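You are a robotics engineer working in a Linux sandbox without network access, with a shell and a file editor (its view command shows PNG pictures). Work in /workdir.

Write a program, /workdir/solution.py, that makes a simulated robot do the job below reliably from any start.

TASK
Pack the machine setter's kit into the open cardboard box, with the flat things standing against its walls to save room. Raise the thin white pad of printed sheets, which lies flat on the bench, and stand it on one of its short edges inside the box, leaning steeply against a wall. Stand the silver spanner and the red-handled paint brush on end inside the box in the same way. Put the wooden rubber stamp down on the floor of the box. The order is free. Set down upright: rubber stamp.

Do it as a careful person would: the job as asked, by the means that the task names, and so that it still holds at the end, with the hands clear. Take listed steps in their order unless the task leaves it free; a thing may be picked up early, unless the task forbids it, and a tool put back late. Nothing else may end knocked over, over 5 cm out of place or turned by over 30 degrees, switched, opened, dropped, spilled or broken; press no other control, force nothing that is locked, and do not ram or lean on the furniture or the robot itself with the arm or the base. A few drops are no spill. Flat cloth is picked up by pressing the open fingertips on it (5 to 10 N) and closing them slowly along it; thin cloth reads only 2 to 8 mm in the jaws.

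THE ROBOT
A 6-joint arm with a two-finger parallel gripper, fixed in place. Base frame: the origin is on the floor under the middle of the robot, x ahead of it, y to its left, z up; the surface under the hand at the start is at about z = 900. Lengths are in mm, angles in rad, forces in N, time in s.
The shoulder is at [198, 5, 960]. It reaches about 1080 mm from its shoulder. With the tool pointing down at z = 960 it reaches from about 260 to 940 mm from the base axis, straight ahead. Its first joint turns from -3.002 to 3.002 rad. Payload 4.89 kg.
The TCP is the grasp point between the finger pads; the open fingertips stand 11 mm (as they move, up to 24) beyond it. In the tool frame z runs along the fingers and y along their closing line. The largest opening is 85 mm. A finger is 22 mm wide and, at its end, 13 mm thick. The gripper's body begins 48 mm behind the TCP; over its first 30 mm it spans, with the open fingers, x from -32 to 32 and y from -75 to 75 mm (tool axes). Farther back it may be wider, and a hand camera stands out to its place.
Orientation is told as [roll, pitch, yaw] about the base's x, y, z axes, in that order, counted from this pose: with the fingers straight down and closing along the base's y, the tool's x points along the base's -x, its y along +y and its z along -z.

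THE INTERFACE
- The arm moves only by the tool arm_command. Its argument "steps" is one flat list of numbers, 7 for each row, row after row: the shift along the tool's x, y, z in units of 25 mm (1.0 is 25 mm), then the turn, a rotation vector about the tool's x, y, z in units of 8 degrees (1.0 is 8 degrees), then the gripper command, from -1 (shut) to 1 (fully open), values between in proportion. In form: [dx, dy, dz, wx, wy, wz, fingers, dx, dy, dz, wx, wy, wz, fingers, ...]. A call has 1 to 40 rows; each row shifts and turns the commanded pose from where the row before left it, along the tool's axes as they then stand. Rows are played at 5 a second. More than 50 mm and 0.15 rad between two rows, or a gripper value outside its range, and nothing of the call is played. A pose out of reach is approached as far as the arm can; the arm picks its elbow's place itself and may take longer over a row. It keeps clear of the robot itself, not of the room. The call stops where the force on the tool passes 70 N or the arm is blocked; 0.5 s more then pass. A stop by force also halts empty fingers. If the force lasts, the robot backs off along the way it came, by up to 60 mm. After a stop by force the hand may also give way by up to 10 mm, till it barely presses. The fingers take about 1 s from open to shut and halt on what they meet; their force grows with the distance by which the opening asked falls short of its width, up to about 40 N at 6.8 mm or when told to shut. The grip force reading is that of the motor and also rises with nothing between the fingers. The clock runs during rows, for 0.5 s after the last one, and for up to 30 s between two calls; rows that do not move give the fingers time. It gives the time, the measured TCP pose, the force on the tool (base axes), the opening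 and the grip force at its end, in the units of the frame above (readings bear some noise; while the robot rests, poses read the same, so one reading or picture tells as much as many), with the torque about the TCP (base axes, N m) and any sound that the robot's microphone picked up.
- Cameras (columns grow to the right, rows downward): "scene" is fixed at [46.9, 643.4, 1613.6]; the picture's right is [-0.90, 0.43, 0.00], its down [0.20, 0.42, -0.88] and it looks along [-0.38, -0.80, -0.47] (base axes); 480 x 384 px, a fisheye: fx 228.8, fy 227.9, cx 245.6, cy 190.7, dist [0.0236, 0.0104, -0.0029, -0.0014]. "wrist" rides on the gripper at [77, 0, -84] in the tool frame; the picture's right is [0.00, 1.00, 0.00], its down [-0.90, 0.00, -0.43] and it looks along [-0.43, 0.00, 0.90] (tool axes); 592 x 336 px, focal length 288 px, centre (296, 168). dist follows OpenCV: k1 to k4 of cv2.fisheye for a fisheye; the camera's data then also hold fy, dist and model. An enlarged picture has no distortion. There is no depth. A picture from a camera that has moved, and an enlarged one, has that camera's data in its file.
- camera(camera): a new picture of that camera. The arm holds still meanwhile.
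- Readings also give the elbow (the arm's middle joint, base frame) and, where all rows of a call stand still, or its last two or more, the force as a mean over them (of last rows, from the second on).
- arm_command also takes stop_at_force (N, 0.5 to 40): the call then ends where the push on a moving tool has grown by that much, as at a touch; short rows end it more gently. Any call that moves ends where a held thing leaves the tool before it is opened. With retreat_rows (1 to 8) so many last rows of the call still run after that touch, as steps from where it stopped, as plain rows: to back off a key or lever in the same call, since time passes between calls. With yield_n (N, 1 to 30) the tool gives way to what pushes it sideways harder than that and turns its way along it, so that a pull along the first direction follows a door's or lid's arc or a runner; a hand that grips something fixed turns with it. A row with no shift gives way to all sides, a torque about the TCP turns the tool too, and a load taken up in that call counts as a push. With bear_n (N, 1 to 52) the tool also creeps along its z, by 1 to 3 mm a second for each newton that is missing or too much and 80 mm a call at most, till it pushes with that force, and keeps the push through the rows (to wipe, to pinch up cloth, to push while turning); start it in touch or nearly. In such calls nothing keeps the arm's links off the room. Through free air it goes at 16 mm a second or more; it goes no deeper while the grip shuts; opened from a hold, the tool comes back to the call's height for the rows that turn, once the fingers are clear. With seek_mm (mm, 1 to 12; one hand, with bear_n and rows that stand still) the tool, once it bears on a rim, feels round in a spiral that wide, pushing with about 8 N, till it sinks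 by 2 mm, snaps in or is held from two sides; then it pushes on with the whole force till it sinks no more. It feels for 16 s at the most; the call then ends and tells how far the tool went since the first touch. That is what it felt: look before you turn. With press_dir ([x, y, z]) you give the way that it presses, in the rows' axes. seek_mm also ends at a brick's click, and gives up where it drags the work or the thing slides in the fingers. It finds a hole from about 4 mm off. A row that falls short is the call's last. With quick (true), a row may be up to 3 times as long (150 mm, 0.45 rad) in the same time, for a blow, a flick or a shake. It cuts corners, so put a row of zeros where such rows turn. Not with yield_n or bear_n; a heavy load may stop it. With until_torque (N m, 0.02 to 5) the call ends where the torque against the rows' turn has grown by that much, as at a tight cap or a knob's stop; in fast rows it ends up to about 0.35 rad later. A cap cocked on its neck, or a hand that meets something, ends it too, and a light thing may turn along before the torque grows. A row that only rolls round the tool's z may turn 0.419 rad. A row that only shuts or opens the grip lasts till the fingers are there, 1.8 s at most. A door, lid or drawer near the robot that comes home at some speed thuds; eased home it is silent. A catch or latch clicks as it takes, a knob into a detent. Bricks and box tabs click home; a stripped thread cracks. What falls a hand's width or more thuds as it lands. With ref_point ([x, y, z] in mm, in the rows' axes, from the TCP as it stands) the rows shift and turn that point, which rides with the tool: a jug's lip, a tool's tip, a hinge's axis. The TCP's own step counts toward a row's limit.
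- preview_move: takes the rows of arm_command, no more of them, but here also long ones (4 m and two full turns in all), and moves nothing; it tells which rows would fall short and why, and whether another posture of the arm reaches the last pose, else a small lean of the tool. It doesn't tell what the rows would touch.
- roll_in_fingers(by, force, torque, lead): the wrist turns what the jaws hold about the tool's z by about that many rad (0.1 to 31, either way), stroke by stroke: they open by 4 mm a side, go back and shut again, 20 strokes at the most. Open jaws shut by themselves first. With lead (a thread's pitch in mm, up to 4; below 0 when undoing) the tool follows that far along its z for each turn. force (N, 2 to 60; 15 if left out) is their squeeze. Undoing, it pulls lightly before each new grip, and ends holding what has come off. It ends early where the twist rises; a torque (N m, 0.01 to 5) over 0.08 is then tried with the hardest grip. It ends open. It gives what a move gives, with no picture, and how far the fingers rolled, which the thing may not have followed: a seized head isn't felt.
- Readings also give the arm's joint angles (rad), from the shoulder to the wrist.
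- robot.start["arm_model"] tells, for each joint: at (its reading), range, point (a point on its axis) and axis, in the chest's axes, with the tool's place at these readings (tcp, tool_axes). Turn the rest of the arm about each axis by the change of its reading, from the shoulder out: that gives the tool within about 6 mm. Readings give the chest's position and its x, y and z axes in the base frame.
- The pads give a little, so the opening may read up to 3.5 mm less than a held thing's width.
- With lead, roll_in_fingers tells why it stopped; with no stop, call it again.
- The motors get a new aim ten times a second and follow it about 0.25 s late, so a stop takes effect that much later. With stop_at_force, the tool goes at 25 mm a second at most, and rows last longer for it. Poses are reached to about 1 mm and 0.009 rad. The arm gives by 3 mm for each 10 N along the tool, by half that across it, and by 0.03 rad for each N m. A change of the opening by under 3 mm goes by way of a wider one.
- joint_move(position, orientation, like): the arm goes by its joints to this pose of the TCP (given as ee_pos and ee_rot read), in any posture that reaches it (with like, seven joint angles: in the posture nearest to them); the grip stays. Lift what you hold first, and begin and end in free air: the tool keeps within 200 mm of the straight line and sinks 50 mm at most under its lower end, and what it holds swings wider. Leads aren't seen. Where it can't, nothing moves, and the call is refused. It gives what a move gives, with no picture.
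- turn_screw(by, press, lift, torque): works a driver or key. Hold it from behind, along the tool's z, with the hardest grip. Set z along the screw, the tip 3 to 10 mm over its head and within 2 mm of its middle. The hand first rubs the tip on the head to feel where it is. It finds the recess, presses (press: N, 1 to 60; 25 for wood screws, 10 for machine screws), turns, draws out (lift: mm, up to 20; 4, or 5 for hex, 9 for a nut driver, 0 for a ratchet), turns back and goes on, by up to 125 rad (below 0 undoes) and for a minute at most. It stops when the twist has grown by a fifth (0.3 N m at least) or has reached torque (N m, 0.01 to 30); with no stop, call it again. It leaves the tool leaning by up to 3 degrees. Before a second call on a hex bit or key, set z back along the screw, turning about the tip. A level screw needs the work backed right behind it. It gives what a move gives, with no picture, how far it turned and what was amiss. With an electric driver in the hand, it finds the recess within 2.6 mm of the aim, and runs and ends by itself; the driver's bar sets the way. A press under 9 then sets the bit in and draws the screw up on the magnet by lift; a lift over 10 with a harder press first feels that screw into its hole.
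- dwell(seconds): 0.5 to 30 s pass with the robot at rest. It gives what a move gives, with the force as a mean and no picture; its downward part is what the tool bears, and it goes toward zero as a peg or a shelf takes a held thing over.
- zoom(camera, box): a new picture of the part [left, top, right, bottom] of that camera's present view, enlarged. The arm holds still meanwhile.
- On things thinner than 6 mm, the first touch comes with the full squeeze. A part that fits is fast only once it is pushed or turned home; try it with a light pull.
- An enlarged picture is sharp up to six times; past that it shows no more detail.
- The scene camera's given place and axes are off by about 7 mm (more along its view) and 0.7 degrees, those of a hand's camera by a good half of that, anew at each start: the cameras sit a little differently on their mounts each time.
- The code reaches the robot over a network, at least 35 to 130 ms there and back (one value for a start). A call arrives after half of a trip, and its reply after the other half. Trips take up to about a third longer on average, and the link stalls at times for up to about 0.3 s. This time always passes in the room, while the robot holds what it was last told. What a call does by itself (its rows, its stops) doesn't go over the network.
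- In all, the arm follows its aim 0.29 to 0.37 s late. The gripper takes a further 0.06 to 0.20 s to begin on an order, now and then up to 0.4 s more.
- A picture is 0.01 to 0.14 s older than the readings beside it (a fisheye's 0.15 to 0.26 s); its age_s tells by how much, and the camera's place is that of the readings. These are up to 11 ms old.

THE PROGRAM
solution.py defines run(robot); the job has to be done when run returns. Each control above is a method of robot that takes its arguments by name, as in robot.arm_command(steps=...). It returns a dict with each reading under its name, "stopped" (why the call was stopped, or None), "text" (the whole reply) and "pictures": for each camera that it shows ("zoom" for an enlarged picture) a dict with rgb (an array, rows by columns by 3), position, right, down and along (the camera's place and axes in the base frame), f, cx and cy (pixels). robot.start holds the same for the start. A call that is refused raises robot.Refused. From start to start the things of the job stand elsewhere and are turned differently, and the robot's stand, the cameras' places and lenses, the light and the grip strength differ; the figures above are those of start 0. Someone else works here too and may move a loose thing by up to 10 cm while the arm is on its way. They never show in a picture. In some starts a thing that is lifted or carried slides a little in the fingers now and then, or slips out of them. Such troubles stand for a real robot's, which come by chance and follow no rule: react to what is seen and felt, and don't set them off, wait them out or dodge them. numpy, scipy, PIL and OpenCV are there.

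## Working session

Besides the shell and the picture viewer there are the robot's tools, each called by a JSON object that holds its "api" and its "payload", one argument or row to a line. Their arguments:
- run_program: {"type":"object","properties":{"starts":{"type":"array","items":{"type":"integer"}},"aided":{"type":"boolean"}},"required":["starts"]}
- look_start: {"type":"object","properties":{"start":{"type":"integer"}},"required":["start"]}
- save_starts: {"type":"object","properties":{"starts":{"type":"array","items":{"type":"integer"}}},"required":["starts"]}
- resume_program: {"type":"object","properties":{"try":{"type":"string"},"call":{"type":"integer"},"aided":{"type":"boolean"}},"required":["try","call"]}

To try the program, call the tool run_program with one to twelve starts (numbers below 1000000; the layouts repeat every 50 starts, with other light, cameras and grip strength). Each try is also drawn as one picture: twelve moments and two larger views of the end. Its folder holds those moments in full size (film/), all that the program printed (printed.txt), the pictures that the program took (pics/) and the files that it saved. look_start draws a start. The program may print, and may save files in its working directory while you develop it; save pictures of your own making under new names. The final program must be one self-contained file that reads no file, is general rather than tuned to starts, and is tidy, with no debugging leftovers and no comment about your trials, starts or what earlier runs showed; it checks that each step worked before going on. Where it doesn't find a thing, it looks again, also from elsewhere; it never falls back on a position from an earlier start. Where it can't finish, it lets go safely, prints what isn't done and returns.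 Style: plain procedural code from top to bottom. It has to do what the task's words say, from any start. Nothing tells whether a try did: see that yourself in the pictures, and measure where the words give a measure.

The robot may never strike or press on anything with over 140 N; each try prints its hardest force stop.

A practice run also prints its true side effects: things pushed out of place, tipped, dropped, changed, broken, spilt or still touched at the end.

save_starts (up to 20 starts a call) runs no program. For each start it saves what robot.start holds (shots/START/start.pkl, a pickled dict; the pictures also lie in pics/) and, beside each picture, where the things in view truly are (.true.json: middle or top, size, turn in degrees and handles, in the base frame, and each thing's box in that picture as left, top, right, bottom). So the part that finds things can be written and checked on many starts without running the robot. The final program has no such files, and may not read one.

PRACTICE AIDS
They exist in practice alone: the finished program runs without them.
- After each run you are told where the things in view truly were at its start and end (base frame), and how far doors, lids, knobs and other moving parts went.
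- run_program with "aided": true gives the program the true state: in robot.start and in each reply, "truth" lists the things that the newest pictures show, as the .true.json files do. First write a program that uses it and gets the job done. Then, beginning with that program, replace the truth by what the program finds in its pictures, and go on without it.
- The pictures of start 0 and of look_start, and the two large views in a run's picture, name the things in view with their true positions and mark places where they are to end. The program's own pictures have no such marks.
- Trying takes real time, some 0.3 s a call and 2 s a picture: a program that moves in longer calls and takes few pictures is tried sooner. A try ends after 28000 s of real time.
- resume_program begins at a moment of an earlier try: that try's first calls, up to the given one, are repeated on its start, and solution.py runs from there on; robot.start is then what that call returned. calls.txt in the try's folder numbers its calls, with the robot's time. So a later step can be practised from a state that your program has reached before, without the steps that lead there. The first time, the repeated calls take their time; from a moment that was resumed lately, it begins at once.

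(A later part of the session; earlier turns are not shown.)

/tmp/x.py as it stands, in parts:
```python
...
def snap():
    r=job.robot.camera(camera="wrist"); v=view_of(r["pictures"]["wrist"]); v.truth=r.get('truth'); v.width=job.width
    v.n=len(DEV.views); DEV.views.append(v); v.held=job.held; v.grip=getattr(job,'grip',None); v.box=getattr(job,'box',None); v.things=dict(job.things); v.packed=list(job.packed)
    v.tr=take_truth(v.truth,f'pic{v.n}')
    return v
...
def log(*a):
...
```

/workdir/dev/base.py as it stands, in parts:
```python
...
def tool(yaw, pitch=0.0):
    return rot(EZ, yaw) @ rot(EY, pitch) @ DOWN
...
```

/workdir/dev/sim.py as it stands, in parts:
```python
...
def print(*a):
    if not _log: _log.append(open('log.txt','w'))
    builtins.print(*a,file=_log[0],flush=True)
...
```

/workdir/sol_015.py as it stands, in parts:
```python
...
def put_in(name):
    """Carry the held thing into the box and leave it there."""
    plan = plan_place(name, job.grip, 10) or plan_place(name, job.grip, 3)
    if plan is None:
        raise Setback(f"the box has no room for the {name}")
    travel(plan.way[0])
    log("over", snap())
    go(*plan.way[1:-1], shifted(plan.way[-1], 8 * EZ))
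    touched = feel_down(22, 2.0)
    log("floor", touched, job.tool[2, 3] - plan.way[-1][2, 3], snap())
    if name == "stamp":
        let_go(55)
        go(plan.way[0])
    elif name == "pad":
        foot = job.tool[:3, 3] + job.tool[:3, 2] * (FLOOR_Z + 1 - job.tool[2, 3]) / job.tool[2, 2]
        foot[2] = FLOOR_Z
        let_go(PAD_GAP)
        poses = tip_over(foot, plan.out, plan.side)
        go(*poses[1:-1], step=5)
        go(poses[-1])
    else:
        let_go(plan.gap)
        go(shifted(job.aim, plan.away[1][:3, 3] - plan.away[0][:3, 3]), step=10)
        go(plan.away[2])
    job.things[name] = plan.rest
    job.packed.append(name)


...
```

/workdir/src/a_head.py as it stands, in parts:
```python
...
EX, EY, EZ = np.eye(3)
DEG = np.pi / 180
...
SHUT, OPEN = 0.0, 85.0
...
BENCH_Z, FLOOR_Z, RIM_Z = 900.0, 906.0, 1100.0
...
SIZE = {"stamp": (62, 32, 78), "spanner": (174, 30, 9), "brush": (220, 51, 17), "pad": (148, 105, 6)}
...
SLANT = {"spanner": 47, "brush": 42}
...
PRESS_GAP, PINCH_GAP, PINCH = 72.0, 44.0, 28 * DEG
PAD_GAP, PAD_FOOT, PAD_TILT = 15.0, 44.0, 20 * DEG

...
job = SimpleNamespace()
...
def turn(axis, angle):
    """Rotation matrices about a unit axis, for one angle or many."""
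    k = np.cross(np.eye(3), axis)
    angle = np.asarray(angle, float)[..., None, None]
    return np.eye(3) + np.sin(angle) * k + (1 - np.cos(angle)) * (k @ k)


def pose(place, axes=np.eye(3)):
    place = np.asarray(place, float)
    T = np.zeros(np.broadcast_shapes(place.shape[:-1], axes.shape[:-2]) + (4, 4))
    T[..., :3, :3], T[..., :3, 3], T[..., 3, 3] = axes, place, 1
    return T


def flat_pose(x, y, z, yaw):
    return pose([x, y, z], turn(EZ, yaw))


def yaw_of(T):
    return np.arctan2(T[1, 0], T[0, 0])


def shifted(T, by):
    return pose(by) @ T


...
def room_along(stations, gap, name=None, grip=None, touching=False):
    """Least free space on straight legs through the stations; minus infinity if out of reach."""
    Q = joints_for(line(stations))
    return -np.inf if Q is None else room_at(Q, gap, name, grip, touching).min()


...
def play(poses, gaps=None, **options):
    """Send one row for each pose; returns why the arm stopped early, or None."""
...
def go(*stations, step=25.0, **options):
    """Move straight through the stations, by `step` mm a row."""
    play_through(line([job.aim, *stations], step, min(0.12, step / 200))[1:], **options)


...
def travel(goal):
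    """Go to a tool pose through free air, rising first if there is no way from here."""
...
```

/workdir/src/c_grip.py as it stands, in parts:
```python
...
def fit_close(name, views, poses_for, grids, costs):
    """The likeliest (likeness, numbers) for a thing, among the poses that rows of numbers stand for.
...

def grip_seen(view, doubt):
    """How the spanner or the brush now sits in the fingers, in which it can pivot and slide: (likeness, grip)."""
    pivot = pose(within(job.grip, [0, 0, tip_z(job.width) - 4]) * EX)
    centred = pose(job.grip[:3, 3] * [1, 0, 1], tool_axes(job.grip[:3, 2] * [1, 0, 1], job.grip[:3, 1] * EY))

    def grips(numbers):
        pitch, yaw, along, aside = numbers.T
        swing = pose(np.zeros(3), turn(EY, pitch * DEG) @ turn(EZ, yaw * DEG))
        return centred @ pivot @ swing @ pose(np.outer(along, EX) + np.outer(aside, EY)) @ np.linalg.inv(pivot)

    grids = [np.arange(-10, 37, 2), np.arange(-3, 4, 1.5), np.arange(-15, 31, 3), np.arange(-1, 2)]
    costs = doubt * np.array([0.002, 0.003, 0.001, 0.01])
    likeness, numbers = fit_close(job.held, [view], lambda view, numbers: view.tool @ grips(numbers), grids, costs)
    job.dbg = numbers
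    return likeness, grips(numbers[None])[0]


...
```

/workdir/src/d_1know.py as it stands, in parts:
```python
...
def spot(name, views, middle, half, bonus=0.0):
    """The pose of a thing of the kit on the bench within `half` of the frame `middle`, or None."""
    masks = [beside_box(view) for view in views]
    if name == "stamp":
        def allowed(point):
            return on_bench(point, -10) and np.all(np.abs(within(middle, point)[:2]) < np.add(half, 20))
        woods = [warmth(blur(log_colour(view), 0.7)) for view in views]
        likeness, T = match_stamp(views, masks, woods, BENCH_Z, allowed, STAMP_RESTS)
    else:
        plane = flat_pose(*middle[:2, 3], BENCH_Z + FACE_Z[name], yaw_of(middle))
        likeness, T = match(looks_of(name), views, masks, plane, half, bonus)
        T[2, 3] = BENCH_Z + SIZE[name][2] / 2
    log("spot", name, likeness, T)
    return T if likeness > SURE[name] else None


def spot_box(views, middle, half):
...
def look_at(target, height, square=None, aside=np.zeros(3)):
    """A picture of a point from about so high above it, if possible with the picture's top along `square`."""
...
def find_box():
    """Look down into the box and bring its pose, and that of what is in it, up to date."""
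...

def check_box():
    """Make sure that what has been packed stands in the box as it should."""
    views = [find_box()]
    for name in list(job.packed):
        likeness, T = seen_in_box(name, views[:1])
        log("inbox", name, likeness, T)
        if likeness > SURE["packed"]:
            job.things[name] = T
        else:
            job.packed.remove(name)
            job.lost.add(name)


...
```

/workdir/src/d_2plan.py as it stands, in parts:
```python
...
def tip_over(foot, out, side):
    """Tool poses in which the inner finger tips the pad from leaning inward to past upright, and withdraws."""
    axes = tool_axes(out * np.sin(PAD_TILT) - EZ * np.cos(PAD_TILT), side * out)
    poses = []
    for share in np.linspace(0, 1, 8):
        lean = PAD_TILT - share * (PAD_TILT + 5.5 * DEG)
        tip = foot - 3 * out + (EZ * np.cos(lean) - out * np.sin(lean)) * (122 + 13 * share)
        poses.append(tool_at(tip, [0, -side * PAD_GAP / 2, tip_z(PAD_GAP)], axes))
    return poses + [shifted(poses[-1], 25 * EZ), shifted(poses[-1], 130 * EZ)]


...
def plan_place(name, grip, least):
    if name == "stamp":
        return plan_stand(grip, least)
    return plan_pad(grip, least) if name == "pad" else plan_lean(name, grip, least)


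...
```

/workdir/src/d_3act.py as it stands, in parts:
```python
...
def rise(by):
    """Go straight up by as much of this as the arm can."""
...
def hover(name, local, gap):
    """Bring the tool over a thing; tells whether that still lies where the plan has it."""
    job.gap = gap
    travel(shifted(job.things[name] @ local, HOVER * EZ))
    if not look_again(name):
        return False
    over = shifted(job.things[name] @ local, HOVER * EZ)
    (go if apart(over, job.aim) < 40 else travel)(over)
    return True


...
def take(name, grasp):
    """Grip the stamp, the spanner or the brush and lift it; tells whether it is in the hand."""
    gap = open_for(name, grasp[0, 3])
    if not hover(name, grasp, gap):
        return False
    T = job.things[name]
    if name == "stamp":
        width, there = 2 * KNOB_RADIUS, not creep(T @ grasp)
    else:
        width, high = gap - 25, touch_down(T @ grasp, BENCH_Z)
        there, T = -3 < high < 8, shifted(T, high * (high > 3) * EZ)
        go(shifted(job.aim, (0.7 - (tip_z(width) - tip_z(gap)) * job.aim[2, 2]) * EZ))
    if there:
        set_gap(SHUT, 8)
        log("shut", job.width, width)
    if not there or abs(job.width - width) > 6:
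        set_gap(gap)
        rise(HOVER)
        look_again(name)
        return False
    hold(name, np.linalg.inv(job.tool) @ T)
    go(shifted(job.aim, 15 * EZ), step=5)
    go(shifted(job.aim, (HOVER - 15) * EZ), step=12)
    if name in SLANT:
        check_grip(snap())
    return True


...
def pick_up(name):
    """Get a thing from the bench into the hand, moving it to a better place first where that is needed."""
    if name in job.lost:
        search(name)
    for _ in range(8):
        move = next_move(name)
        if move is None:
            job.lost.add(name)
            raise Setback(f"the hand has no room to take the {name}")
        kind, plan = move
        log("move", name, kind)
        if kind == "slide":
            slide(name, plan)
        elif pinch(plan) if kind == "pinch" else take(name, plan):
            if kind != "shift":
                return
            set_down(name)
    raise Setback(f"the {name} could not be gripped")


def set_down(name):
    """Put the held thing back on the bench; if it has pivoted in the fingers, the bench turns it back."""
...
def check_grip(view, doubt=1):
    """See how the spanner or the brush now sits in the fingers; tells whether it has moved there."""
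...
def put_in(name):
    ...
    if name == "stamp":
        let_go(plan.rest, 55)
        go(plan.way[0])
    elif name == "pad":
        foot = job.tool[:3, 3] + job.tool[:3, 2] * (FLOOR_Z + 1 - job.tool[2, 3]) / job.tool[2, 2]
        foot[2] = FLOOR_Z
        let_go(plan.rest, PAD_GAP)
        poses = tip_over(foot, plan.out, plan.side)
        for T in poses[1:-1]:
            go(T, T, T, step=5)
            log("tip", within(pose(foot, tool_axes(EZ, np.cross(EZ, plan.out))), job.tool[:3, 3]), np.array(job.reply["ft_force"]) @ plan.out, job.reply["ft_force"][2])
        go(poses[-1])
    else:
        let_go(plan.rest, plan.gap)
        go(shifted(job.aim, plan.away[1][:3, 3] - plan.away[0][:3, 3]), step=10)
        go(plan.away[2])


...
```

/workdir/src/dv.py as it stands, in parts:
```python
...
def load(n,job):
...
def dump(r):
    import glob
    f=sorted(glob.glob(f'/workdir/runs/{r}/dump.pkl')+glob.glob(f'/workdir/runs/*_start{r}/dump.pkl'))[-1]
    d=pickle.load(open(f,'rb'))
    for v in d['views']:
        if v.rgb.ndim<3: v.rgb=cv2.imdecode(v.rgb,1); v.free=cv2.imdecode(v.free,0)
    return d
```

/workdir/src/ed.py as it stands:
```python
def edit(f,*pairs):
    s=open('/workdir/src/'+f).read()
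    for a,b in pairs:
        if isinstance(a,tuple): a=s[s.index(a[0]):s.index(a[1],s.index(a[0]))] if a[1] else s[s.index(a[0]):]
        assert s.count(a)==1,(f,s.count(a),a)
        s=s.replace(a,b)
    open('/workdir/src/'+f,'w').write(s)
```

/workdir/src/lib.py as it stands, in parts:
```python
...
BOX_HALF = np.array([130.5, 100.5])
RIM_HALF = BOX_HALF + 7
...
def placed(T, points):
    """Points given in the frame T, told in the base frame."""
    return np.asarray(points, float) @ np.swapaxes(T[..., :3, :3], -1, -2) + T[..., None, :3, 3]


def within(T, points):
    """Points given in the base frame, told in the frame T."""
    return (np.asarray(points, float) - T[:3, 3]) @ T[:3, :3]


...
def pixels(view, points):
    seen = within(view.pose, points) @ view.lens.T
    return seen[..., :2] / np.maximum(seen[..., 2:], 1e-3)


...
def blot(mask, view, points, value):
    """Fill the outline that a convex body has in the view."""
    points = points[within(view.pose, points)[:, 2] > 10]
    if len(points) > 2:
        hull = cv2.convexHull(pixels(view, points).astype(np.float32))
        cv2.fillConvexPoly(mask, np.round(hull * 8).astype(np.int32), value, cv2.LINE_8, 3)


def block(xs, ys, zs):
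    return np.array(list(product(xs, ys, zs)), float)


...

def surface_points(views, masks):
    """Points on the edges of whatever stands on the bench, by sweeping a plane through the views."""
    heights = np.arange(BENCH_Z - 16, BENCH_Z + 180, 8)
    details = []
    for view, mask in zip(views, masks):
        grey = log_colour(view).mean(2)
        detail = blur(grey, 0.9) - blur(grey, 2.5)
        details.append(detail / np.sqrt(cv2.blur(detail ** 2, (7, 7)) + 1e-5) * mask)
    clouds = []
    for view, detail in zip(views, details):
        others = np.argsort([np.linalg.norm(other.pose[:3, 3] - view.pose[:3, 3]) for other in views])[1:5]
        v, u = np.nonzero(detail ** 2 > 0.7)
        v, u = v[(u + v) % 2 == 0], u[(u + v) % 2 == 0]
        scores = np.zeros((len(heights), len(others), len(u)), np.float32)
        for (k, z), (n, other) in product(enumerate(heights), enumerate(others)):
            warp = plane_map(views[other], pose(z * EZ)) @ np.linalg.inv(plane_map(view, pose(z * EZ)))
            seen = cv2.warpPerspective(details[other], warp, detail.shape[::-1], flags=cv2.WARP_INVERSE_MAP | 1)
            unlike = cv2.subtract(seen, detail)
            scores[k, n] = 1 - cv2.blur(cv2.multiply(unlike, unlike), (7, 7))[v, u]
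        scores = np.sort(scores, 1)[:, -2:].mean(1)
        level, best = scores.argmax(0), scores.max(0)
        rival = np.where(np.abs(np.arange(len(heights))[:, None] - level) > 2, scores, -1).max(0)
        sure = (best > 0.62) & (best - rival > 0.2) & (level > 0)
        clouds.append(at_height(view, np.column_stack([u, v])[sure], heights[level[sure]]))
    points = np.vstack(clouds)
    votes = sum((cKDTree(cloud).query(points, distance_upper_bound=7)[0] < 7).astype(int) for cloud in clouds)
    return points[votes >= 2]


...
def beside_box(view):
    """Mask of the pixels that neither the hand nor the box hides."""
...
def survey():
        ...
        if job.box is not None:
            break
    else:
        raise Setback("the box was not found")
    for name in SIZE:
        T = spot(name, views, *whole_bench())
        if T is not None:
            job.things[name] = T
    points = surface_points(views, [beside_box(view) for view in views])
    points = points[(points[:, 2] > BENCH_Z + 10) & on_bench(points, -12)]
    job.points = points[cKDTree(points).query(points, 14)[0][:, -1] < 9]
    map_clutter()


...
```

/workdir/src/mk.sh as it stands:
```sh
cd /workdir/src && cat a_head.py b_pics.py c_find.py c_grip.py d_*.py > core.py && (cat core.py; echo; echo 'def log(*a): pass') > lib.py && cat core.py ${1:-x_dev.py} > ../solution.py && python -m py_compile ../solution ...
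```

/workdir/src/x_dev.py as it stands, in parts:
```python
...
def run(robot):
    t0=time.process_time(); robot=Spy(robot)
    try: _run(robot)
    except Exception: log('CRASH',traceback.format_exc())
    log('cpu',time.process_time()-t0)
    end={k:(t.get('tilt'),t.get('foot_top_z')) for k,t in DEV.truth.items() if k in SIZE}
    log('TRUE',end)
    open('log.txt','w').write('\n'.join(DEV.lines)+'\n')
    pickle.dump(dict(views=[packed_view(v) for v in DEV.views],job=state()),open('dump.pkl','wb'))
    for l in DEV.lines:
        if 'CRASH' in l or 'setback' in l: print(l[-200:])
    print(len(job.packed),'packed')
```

View /workdir/tmp.png

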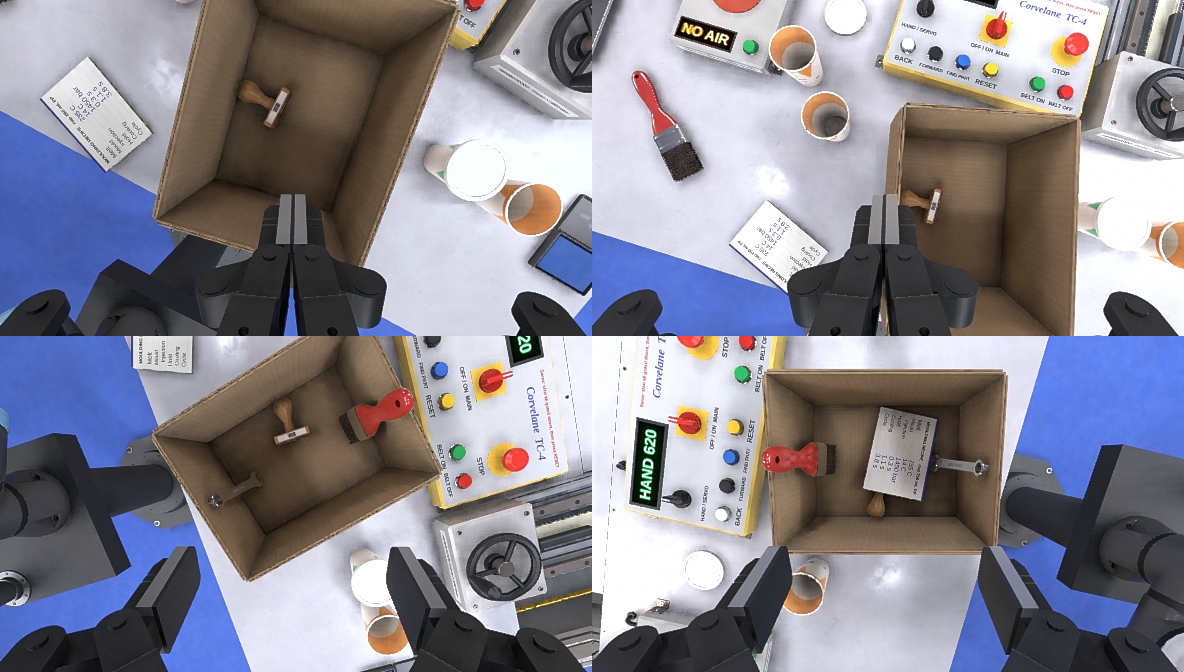

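```bash
cd /workdir/src; python - <<'E'
from ed import edit
edit('d_1know.py',
("""def check_box():""","""def box_views():
    \"\"\"Pictures of the inside of the box from over its four sides.\"\"\"
    views = []
    for x, y in ((85, 0), (0, 65), (-85, 0), (0, -65)):
        views.append(look_at(job.box[:3, 3] + 60 * EZ, 380, yaw_of(job.box) + np.pi / 2, job.box[:3, :3] @ [x, y, 0]))
    return views


def check_box():"""),
("""        T[2, 3] = BENCH_Z + SIZE[name][2] / 2
    log("spot", name, likeness, T)
""","""        T[2, 3] = BENCH_Z + SIZE[name][2] / 2
        if name == "spanner" and len(views) == 1 and likeness > 0.3:
            likeness, T = max((likeness, T), *spanner_both_ways(views, T), key=lambda entry: entry[0])
    log("spot", name, likeness, T)
"""))
edit('c_grip.py',
("""def grip_seen(""","""def spanner_both_ways(views, T):
    \"\"\"Close fits (likeness, pose) of a spanner that lies about at T, either way round; only the good ones.\"\"\"
    grids = [np.arange(-14, 15, 2), np.arange(-3, 4, 1.5), np.arange(-2, 3)]
    for start in (T, T @ flat_pose(0, 0, 0, np.pi)):
        def poses(numbers):
            return start @ pose(numbers * [1, 1, 0], turn(EZ, numbers[:, 2] * DEG))
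        likeness, numbers = fit_close("spanner", views, lambda view, numbers: poses(numbers), grids, np.zeros(3))
        if likeness > 0.64:
            yield likeness, poses(numbers[None])[0]


def grip_seen("""))
edit('d_3act.py',
("""    if name in SLANT:
        check_grip(snap())
    return True
""","""    return True
"""),
("""            if kind != "shift":
                return
            set_down(name)
""","""            if kind != "shift":
                return name in SLANT and check_grip(snap())
            set_down(name)
"""),
(("""        for T in poses[1:-1]:
""","""        go(poses[-1])"""),"""        go(*poses[1:-1], step=5)
"""))
edit('a_head.py',("PAD_GAP, PAD_FOOT, PAD_TILT = 15.0, 44.0","PAD_GAP, PAD_FOOT, PAD_TILT = 15.0, 46.0"))
edit('d_2plan.py',("(PAD_TILT + 5.5 * DEG)","(PAD_TILT + 5 * DEG)"))
E
cat > x_drop0.py <<'E'

_put_in=put_in
def inject(name,rng):
    plan=plan_place(name,job.grip,10) or plan_place(name,job.grip,3); travel(plan.way[0])
    inward=(job.box[:3,3]-(job.tool@job.grip)[:3,3])*[1,1,0]
    T=shifted(job.aim,inward*rng.uniform(0,0.8)+[*rng.normal(0,15,2),rng.uniform(0,25)])
    m=(T@job.grip)[:3,3]; T=pose(m)@pose([0,0,0],Rotation.from_rotvec(rng.normal(0,0.22,3)).as_matrix())@shifted(T,-m)
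    if room_along([job.aim,T],job.width,name,job.grip)>5: go(T)
    play([job.aim]*4,[60]*4); play([job.aim]*6,[0]*6); log('DROP',name)
def put_in(name):
    rng=np.random.default_rng(int(abs(job.box[0,3])*1000)%1000+len(job.packed))
    if name in DROPS:
        inject(name,rng); job.held=None; job.packed.append(name); job.things[name]=shifted(job.box,-500*EZ); job.gap=OPEN; rise(60); find_box()
        log('boxviews',name,*box_views())
    else: _put_in(name)
def check_box(): pass
_survey=survey
def survey():
    global DROPS
    _survey(); k=int(abs(job.bench[0,3])*100)%3
    DROPS=[('stamp','spanner','pad'),('brush','pad'),('spanner','pad')][k] if 0 else ('stamp','brush','spanner','pad')[k%2:]
E
cat x_dev.py x_drop0.py > /tmp/x.py; sh mk.sh /tmp/x.py
```

```text
(no output)
```

{"api": "run_program", "payload": {
  "starts": [100,102,103,104,105],
  "aided": true
}}

```text
start 100: the program ran to its end; ended at 430 s after 191 calls; force stops 0; side effects: none; picture: runs/027_start100/film.png
truly, at the start (base frame, mm): pad of moulding recipe sheets middle [565.0, -149.0, 903.0], turned -154.0 degrees; open cardboard box middle [399.0, -501.0, 1000.0], turned 125.0 degrees; spanner middle [899.0, 125.0, 904.0], turned 126.0 degrees; paint brush middle [703.0, -59.0, 908.0], turned 128.0 degrees; rubber stamp middle [202.0, -706.0, 939.0], turned -163.0 degrees; carton top [398.0, -504.0, 906.0], turned 125.0 degrees
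truly, at the end (base frame, mm): pad of moulding recipe sheets middle [422.0, -585.0, 983.0], turned -88.0 degrees; open cardboard box middle [400.0, -502.0, 1000.0], turned 125.0 degrees; spanner middle [433.0, -590.0, 983.0], turned 148.0 degrees; paint brush middle [478.0, -593.0, 1017.0], turned 148.0 degrees; rubber stamp middle [404.0, -498.0, 945.0], turned -69.0 degrees; carton top [399.0, -506.0, 906.0], turned 125.0 degrees; yellow reset key middle [599.0, -691.0, 952.0], slid to -0.0 (shut 0.0, open 3.0); blue find part key middle [634.0, -655.0, 952.0], slid to -0.0 (shut 0.0, open 3.0); green belt on key middle [539.0, -751.0, 952.0], slid to -0.0 (shut 0.0, open 3.0); black forward key middle [670.0, -620.0, 952.0], slid to -0.0 (shut 0.0, open 3.0); red belt off key middle [504.0, -786.0, 952.0], slid to -0.0 (shut 0.0, open 3.0); plastic cup middle [704.0, -464.0, 953.0], turned -150.0 degrees; white back key middle [705.0, -585.0, 952.0], slid to -0.0 (shut 0.0, open 3.0)
truly, parts that move: tester ram slides from 0 (shut) to 58 (open) mm: 0 at the start, 0 to 0 on the way, 0 at the end; kitchen scale tare button slides from 0 (shut) to 2 (open) mm: -0 at the start, -0 to -0 on the way, -0 at the end; green test key slides from 0 (shut) to 3 (open) mm: -0 at the start, -0 to -0 on the way, -0 at the end; white back key slides from 0 (shut) to 3 (open) mm: -0 at the start, -0 to -0 on the way, -0 at the end; black forward key slides from 0 (shut) to 3 (open) mm: -0 at the start, -0 to -0 on the way, -0 at the end; yellow reset key slides from 0 (shut) to 3 (open) mm: -0 at the start, -0 to -0 on the way, -0 at the end; green belt on key slides from 0 (shut) to 3 (open) mm: -0 at the start, -0 to -0 on the way, -0 at the end; feed handwheel turns from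 0 (shut) to 360 (open) degrees: -0 at the start, -0 to -0 on the way, -0 at the end
  88.2 setback stamp the stamp slipped out of the fingers call38
4 packed

start 102: the program ran to its end; ended at 341 s after 155 calls; force stops 0; side effects: stamp tipped; stamp was dropped, not set down; recipe pad was dropped, not set down; picture: runs/027_start102/film.png
truly, at the start (base frame, mm): pad of moulding recipe sheets middle [432.0, 195.0, 903.0], turned 62.0 degrees; open cardboard box middle [542.0, -59.0, 1000.0], turned -165.0 degrees; spanner middle [424.0, 726.0, 904.0], turned 62.0 degrees; paint brush middle [630.0, 607.0, 908.0], turned 10.0 degrees; rubber stamp middle [528.0, -596.0, 939.0], turned -150.0 degrees
truly, at the end (base frame, mm): pad of moulding recipe sheets middle [594.0, -63.0, 927.0], turned -164.0 degrees; open cardboard box middle [543.0, -59.0, 1000.0], turned -165.0 degrees; spanner middle [655.0, -26.0, 918.0], turned 104.0 degrees; paint brush middle [607.0, -53.0, 914.0], turned 139.0 degrees; rubber stamp middle [452.0, -20.0, 922.0], turned -16.0 degrees; carton top [546.0, -62.0, 906.0], turned -165.0 degrees; green belt on key middle [812.0, -100.0, 952.0], slid to -0.0 (shut 0.0, open 3.0); yellow reset key middle [812.0, -15.0, 952.0], slid to -0.0 (shut 0.0, open 3.0); plastic cup middle [685.0, 178.0, 953.0], turned -105.0 degrees; blue find part key middle [812.0, 35.0, 952.0], slid to -0.0 (shut 0.0, open 3.0); black forward key middle [812.0, 85.0, 952.0], slid to -0.0 (shut 0.0, open 3.0); feed handwheel middle [813.0, -295.0, 1000.0], turned to -0.0 degrees (shut 0.0, open 360.0); white back key middle [812.0, 135.0, 952.0], slid to -0.0 (shut 0.0, open 3.0); red emergency stop button middle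 [885.0, -135.0, 968.0], slid to 0.0 (shut 0.0, open 6.0); red main switch middle [885.0, -5.0, 957.0], turned to 0.0 degrees (shut -90.0, open 0.0)
truly, parts that move: blue find part key slides from 0 (shut) to 3 (open) mm: -0 at the start, -0 to -0 on the way, -0 at the end; black forward key slides from 0 (shut) to 3 (open) mm: -0 at the start, -0 to -0 on the way, -0 at the end; yellow reset key slides from 0 (shut) to 3 (open) mm: -0 at the start, -0 to -0 on the way, -0 at the end; green belt on key slides from 0 (shut) to 3 (open) mm: -0 at the start, -0 to -0 on the way, -0 at the end; tester ram slides from 0 (shut) to 58 (open) mm: 0 at the start, 0 to 0 on the way, 0 at the end; kitchen scale tare button slides from 0 (shut) to 2 (open) mm: -0 at the start, -0 to -0 on the way, -0 at the end; green test key slides from 0 (shut) to 3 (open) mm: -0 at the start, -0 to -0 on the way, -0 at the end; blue air valve turns from 0 (shut) to 90 (open) degrees: 0 at the start, 0 to 0 on the way, 0 at the end
4 packed

start 103: the program ran to its end; ended at 319 s after 138 calls; force stops 0; side effects: none; picture: runs/027_start103/film.png
truly, at the start (base frame, mm): pad of moulding recipe sheets middle [572.0, -301.0, 903.0], turned 26.0 degrees; open cardboard box middle [450.0, -531.0, 1000.0], turned 121.0 degrees; spanner middle [988.0, 197.0, 904.0], turned 89.0 degrees; paint brush middle [880.0, -91.0, 908.0], turned -41.0 degrees; rubber stamp middle [67.0, -803.0, 939.0], turned 179.0 degrees
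truly, at the end (base frame, mm): pad of moulding recipe sheets middle [482.0, -532.0, 946.0], turned 92.0 degrees; open cardboard box middle [450.0, -533.0, 1000.0], turned 121.0 degrees; spanner middle [462.0, -626.0, 979.0], turned 95.0 degrees; paint brush middle [452.0, -654.0, 1009.0], turned 52.0 degrees; rubber stamp middle [438.0, -551.0, 945.0], turned 119.0 degrees; green belt on key middle [539.0, -751.0, 952.0], slid to -0.0 (shut 0.0, open 3.0); red belt off key middle [503.0, -786.0, 952.0], slid to -0.0 (shut 0.0, open 3.0); plastic cup middle [697.0, -456.0, 953.0], turned -150.0 degrees; red main switch middle [658.0, -735.0, 957.0], turned to 0.0 degrees (shut -90.0, open 0.0); red emergency stop button middle [566.0, -827.0, 968.0], slid to 0.0 (shut 0.0, open 6.0); black mode switch middle [750.0, -643.0, 957.0], turned to 0.0 degrees (shut 0.0, open 60.0)
truly, parts that move: tester ram slides from 0 (shut) to 58 (open) mm: 0 at the start, 0 to 0 on the way, 0 at the end; kitchen scale tare button slides from 0 (shut) to 2 (open) mm: -0 at the start, -0 to -0 on the way, -0 at the end; green test key slides from 0 (shut) to 3 (open) mm: -0 at the start, -0 to -0 on the way, -0 at the end; black forward key slides from 0 (shut) to 3 (open) mm: -0 at the start, -0 to -0 on the way, -0 at the end; white back key slides from 0 (shut) to 3 (open) mm: -0 at the start, -0 to -0 on the way, -0 at the end; green belt on key slides from 0 (shut) to 3 (open) mm: -0 at the start, -0 to -0 on the way, -0 at the end; feed handwheel turns from 0 (shut) to 360 (open) degrees: -0 at the start, -0 to -0 on the way, -0 at the end; red belt off key slides from 0 (shut) to 3 (open) mm: -0 at the start, -0 to -0 on the way, -0 at the end
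4 packed

start 104: the program ran to its end; ended at 377 s after 162 calls; force stops 0; side effects: none; picture: runs/027_start104/film.png
truly, at the start (base frame, mm): pad of moulding recipe sheets middle [509.0, 373.0, 903.0], turned 136.0 degrees; open cardboard box middle [535.0, 26.0, 1000.0], turned 83.0 degrees; spanner middle [419.0, 673.0, 904.0], turned 93.0 degrees; paint brush middle [653.0, 590.0, 908.0], turned -6.0 degrees; rubber stamp middle [498.0, -537.0, 939.0], turned 17.0 degrees
truly, at the end (base frame, mm): pad of moulding recipe sheets middle [535.0, 19.0, 954.0], turned -105.0 degrees; open cardboard box middle [535.0, 26.0, 1000.0], turned 83.0 degrees; spanner middle [550.0, 115.0, 986.0], turned -103.0 degrees; paint brush middle [506.0, 140.0, 1012.0], turned -20.0 degrees; carton top [532.0, 25.0, 906.0], turned 83.0 degrees; plastic cup middle [735.0, 212.0, 953.0], turned -105.0 degrees; cup lid middle [710.0, -263.0, 1004.0], turned -85.0 degrees; plastic cup middle [710.0, -263.0, 953.0], turned -85.0 degrees; black mode switch middle [935.0, 75.0, 957.0], turned to 0.0 degrees (shut 0.0, open 60.0); red main switch middle [935.0, -55.0, 957.0], turned to 0.0 degrees (shut -90.0, open 0.0); cracked cup middle [820.0, 291.0, 953.0], turned -85.0 degrees
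truly, parts that move: tester ram slides from 0 (shut) to 58 (open) mm: 0 at the start, 0 to 0 on the way, 0 at the end; kitchen scale tare button slides from 0 (shut) to 2 (open) mm: -0 at the start, -0 to -0 on the way, -0 at the end; blue air valve turns from 0 (shut) to 90 (open) degrees: 0 at the start, 0 to 0 on the way, 0 at the end; green test key slides from 0 (shut) to 3 (open) mm: -0 at the start, -0 to -0 on the way, -0 at the end; feed handwheel turns from 0 (shut) to 360 (open) degrees: -0 at the start, -0 to -0 on the way, -0 at the end; black forward key slides from 0 (shut) to 3 (open) mm: -0 at the start, -0 to -0 on the way, -0 at the end; blue find part key slides from 0 (shut) to 3 (open) mm: -0 at the start, -0 to -0 on the way, -0 at the end; yellow reset key slides from 0 (shut) to 3 (open) mm: -0 at the start, -0 to -0 on the way, -0 at the end
4 packed

start 105: the program ran to its end; ended at 307 s after 122 calls; force stops 0; side effects: none; picture: runs/027_start105/film.png
truly, at the start (base frame, mm): pad of moulding recipe sheets middle [393.0, 352.0, 903.0], turned 12.0 degrees; open cardboard box middle [460.0, -73.0, 1000.0], turned -166.0 degrees; spanner middle [415.0, 782.0, 904.0], turned 42.0 degrees; paint brush middle [594.0, 400.0, 908.0], turned -44.0 degrees; rubber stamp middle [360.0, -635.0, 939.0], turned 132.0 degrees
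truly, at the end (base frame, mm): pad of moulding recipe sheets middle [436.0, -102.0, 918.0], turned 105.0 degrees; open cardboard box middle [463.0, -72.0, 1000.0], turned -165.0 degrees; spanner middle [518.0, -111.0, 910.0], turned -161.0 degrees; paint brush middle [430.0, -13.0, 914.0], turned 3.0 degrees; rubber stamp middle [360.0, -635.0, 939.0], turned 132.0 degrees; carton top [465.0, -75.0, 906.0], turned -165.0 degrees; cup lid middle [584.0, -305.0, 1004.0], turned -85.0 degrees; plastic cup middle [584.0, -305.0, 953.0], turned -85.0 degrees
truly, parts that move: blue find part key slides from 0 (shut) to 3 (open) mm: -0 at the start, -0 to -0 on the way, -0 at the end; black forward key slides from 0 (shut) to 3 (open) mm: -0 at the start, -0 to -0 on the way, -0 at the end; white back key slides from 0 (shut) to 3 (open) mm: -0 at the start, -0 to -0 on the way, -0 at the end; yellow reset key slides from 0 (shut) to 3 (open) mm: -0 at the start, -0 to -0 on the way, -0 at the end; tester ram slides from 0 (shut) to 58 (open) mm: 0 at the start, 0 to 0 on the way, 0 at the end; kitchen scale tare button slides from 0 (shut) to 2 (open) mm: -0 at the start, -0 to -0 on the way, -0 at the end; blue air valve turns from 0 (shut) to 90 (open) degrees: 0 at the start, 0 to 0 on the way, 0 at the end; green test key slides from 0 (shut) to 3 (open) mm: -0 at the start, -0 to -0 on the way, -0 at the end
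  84.6 setback stamp there is no free way for the arm call35
  90.2 setback stamp there is no free way for the arm call36
  90.2 setback stamp there is no free way for the arm call36
  90.2 setback stamp there is no free way for the arm call36
 301.5 setback stamp there is no free way for the arm call121
 306.8 setback stamp there is no free way for the arm call122
3 packed
```

```bash
cd /workdir/src; grep -h boxviews ../runs/027_*/log.txt | sed -E 's/ w=[0-9.]+//g' | tr '\n' ';'; cat > t26.py <<'E'
from dv import *
from lib import *
import re,glob
out=[]
for f in sorted(glob.glob('/workdir/runs/027_*/log.txt')):
    d=dump(f.split('/')[3])
    for l in open(f):
        if 'boxviews' in l:
            vs=[d['views'][int(n)] for n in re.findall(r'pic(\d+)',l)]; tr={}
            for v in vs: tr.update(v.tr); v.truth=None
            out.append((f.split('/')[3][-3:],l.split()[2],vs,tr,d['job']['cast']))
pickle.dump(out,open('/workdir/data/inbox.pkl','wb'))
ims=[]
for r,name,vs,tr,cast in out:
    v=vs[0]; c=pixels(v,v.box[:3,3]+[0,0,80]).astype(int); ims.append(cv2.putText(v.rgb[max(c[1]-115,0):max(c[1]-115,0)+230,c[0]-140:c[0]+140].copy(),r+name,(3,14),0,0.5,(255,255,0)))
    print(r,name,[tr[name].get(k) for k in ('tilt','foot_top_z')] if name in tr else None)
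ims+=[ims[0]*0]*(-len(ims)%5)
cv2.imwrite('/workdir/tmp.png',np.vstack([np.hstack(ims[i:i+5]) for i in range(0,len(ims),5)])[...,::-1])
E
python t26.py
```

```text
 265.0 boxviews brush pic36 pic37 pic38 pic39; 353.5 boxviews spanner pic44 pic45 pic46 pic47; 429.9 boxviews pad pic52 pic53 pic54 pic55; 120.2 boxviews stamp pic19 pic20 pic21 pic22; 173.1 boxviews brush pic26 pic27 pic28 pic29; 260.6 boxviews spanner pic34 pic35 pic36 pic37; 340.5 boxviews pad pic42 pic43 pic44 pic45; 167.4 boxviews brush pic20 pic21 pic22 pic23; 243.4 boxviews spanner pic30 pic31 pic32 pic33; 319.1 boxviews pad pic38 pic39 pic40 pic41; 204.3 boxviews brush pic23 pic24 pic25 pic26; 287.9 boxviews spanner pic31 pic32 pic33 pic34; 376.7 boxviews pad pic39 pic40 pic41 pic42; 156.6 boxviews brush pic20 pic21 pic22 pic23; 214.7 boxviews spanner pic27 pic28 pic29 pic30; 286.5 boxviews pad pic35 pic36 pic37 pic38;100 brush [86, [906.0, 1126.0]]
100 spanner [113, [901.0, 1066.0]]
100 pad [117, [906.0, 1061.0]]
102 stamp [89, [905.0, 938.0]]
102 brush [179, [904.0, 923.0]]
102 spanner [129, [904.0, 944.0]]
102 pad [12, [906.0, 949.0]]
103 brush [77, [905.0, 1123.0]]
103 spanner [60, [905.0, 1061.0]]
103 pad [133, [906.0, 987.0]]
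104 brush [86, [905.0, 1120.0]]
104 spanner [66, [904.0, 1067.0]]
104 pad [38, [906.0, 1003.0]]
105 brush [0, [906.0, 923.0]]
105 spanner [54, [901.0, 1041.0]]
105 pad [174, [906.0, 930.0]]
```

View /workdir/tmp.png

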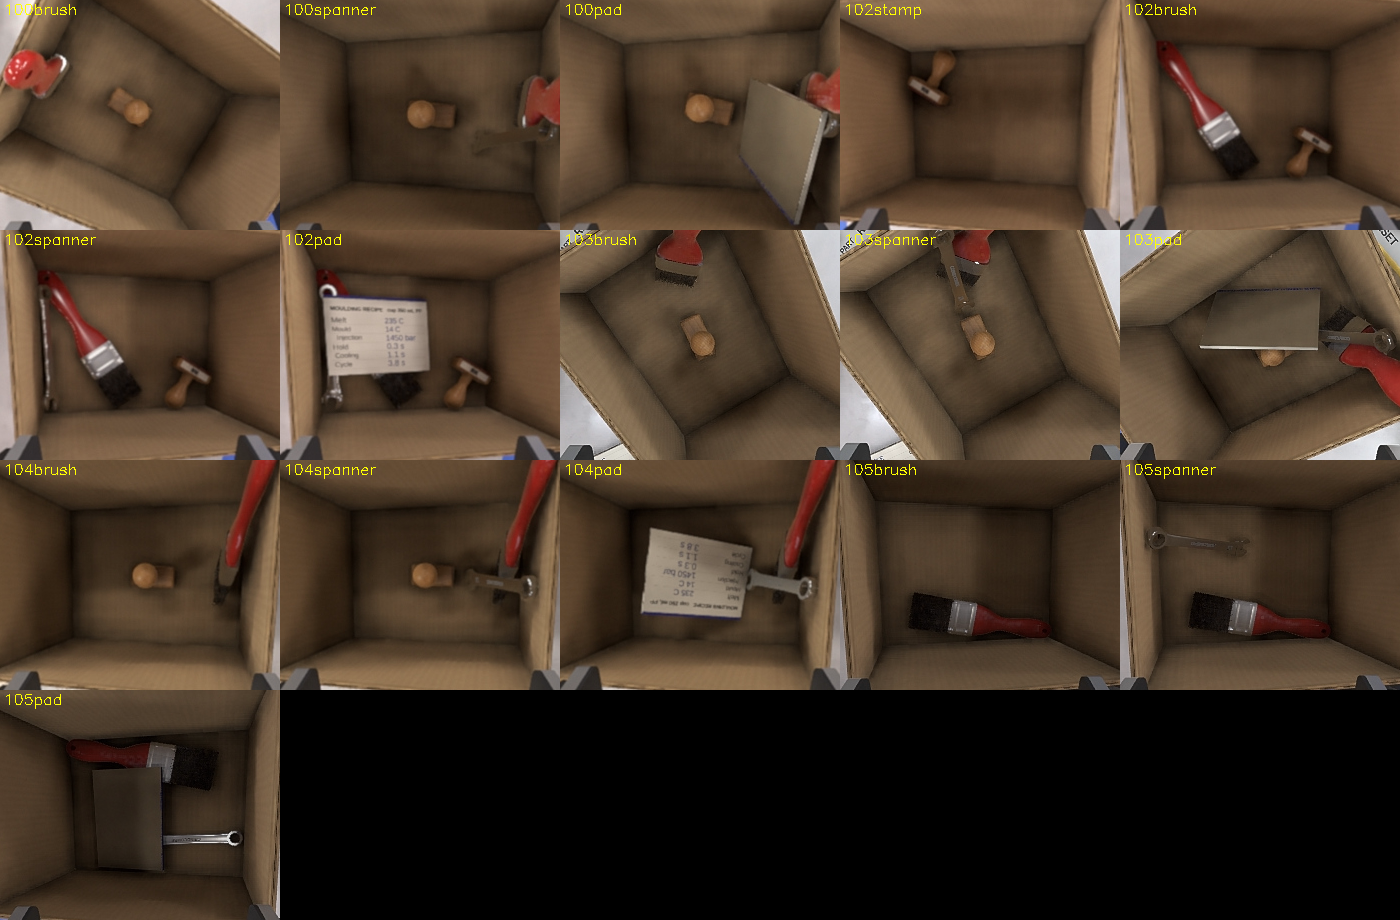

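```bash
cd /workdir/src; python - <<'E'
from ed import edit
edit('b_pics.py',
("""def surface_points(views, masks):
    \"\"\"Points on the edges of whatever stands on the bench, by sweeping a plane through the views.\"\"\"
    heights = np.arange(BENCH_Z - 16, BENCH_Z + 180, 8)
""","""def surface_points(views, masks, heights):
    \"\"\"Points on the edges of what the views show, by sweeping a level plane through these heights.\"\"\"
"""))
edit('d_1know.py',("surface_points(views, [beside_box(view) for view in views])","surface_points(views, [beside_box(view) for view in views], np.arange(BENCH_Z - 16, BENCH_Z + 180, 8))"))
E
sh mk.sh; cat > t27.py <<'E'
from dv import *
from lib import *
ims=[]
for r,name,vs,tr,cast in pickle.load(open('/workdir/data/inbox.pkl','rb')):
    job.cast=cast; job.box=vs[0].box; masks=[]
    for v in vs:
        m=np.zeros_like(v.free); blot(m,v,placed(job.box,block(*np.outer(RIM_HALF+15,(-1,1)),(0,225))),1); masks.append(m*v.free)
    t0=time.time(); P=within(job.box,surface_points(vs,masks,np.arange(894,1140,5))); dt=time.time()-t0
    P=P[np.all(np.abs(P[:,:2])<BOX_HALF+12,1)]
    im=np.zeros((460,280,3),np.uint8)
    for p in P:
        c=cv2.applyColorMap(np.uint8([[np.clip(p[2]+10,0,255)]]),cv2.COLORMAP_TURBO)[0,0]
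        im[int(112-p[1]),int(np.clip(140+p[0],0,279))]=c; im[int(np.clip(450-p[2],0,459)),int(np.clip(140+p[0],0,279))]=c
    ims.append(cv2.putText(im,r+name,(3,236),0,0.5,(0,255,255)))
print(dt,len(P))
ims=ims[1:11]+ims[11:12]+ims[13:14]
cv2.imwrite('/workdir/tmp.png',np.vstack([np.hstack(ims[i:i+6]) for i in range(0,len(ims),6)]))
E
python t27.py
```

```text
Still running in the background as job /tmp/bash_jobs.1000/56c793a7bbf8 (pid 3217).
```

View /workdir/tmp.png

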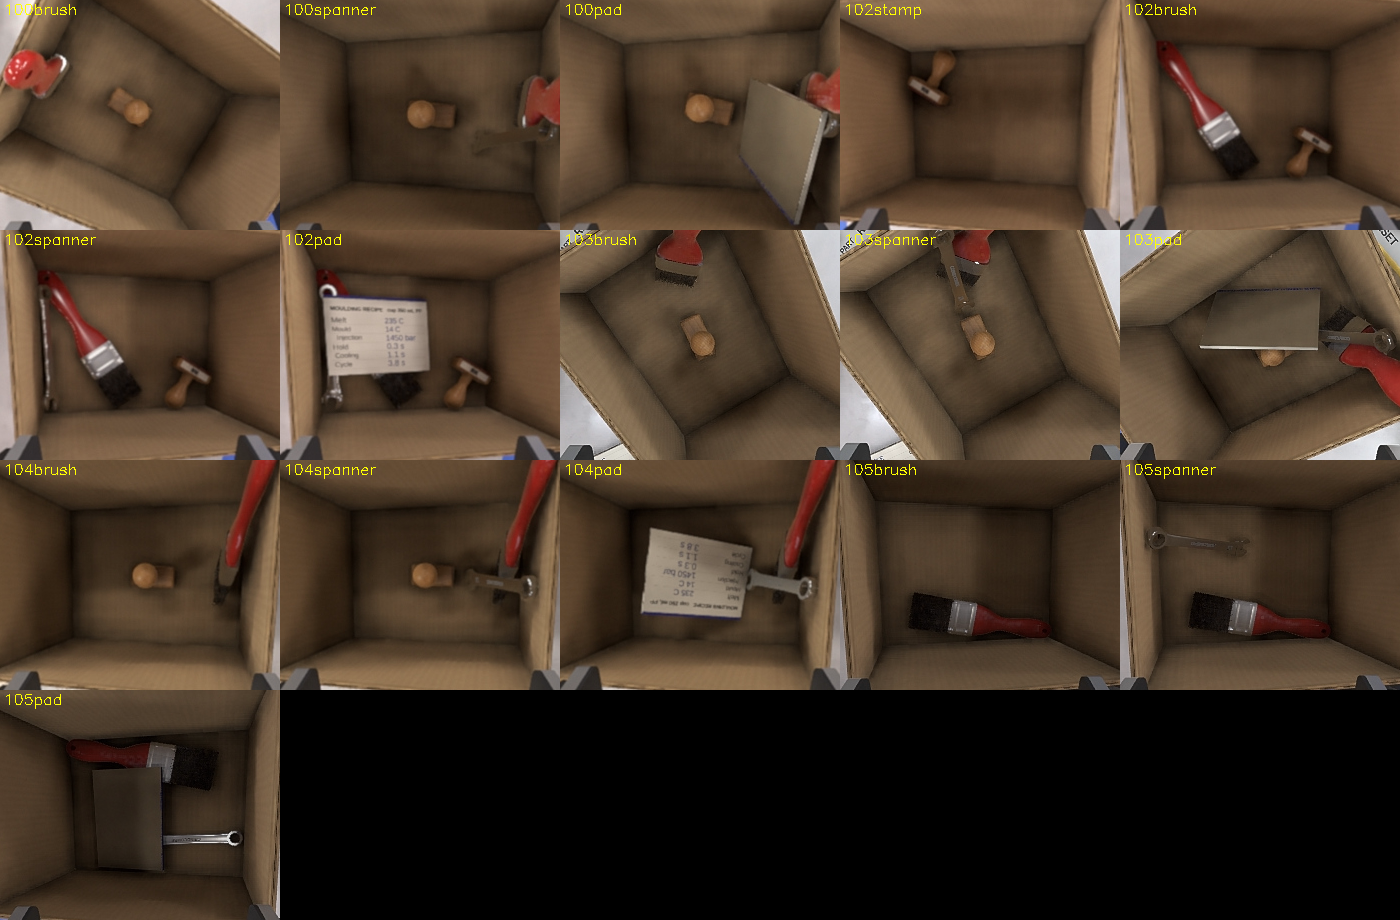

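```bash
top -b -n1 | head -12; cat /tmp/bash_jobs.1000/56c793a7bbf8/std*
```

```text
top - 18:23:13 up  2:05,  0 users,  load average: 1.00, 1.02, 0.93
Tasks: 75 total, 2 running, 73 sleep, 0 d-sleep, 0 stopped, 0 zombie
%Cpu(s): 48.8 us,  2.4 sy,  0.0 ni, 48.8 id,  0.0 wa,  0.0 hi,  0.0 si,  0.0 st 
MiB Mem :   3987.2 total,   3544.0 free,    463.8 used,    203.9 buff/cache     
MiB Swap:      0.0 total,      0.0 free,      0.0 used.   3523.5 avail Mem 

  PID USER      PR  NI    VIRT    RES    SHR S  %CPU  %MEM     TIME+ COMMAND
 3227 agent     20   0  628912 160360  55284 R  98.9   3.9   9:52.16 python3.13
    1 root      10 -10   62840  11956   9204 S   0.0   0.3   0:24.99 process_a+
    2 root      20   0       0      0      0 S   0.0   0.0   0:00.00 kthreadd
    3 root      20   0       0      0      0 S   0.0   0.0   0:00.00 pool_work+
    4 root       0 -20       0      0      0 I   0.0   0.0   0:00.00 kworker/R+
```

```bash
kill -- -$(cat /tmp/bash_jobs.1000/56c793a7bbf8/pid); cd /workdir/src; sed -i 's/; dt=time.time()-t0/; dt=time.time()-t0; print(r,name,round(dt,1),len(P),flush=True)/' t27.py; timeout -s INT 60 python t27.py 2>&1 | tail -12
```

```text
100 brush 1.7 7747
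Traceback (most recent call last):
  File "/workdir/src/t27.py", line 12, in <module>
    c=cv2.applyColorMap(np.uint8([[np.clip(p[2]+10,0,255)]]),cv2.COLORMAP_TURBO)[0,0]
      ~~~~~~~~~~~~~~~~~^^^^^^^^^^^^^^^^^^^^^^^^^^^^^^^^^^^^^^^^^^^^^^^^^^^^^^^^^
KeyboardInterrupt
```

```bash
cd /workdir/src; python - <<'E'
from ed import edit
edit('t27.py',("c=cv2.applyColorMap(np.uint8([[np.clip(p[2]+10,0,255)]]),cv2.COLORMAP_TURBO)[0,0]","c=LUT[int(np.clip(p[2]+10,0,255))]"),("ims=[]\n","ims=[]; LUT=cv2.applyColorMap(np.arange(256,dtype=np.uint8)[None],cv2.COLORMAP_TURBO)[0]\n"),("; print(r,name,round(dt,1),len(P),flush=True)",""))
E
timeout 200 python t27.py
```

```text
2.020233631134033 9677
```

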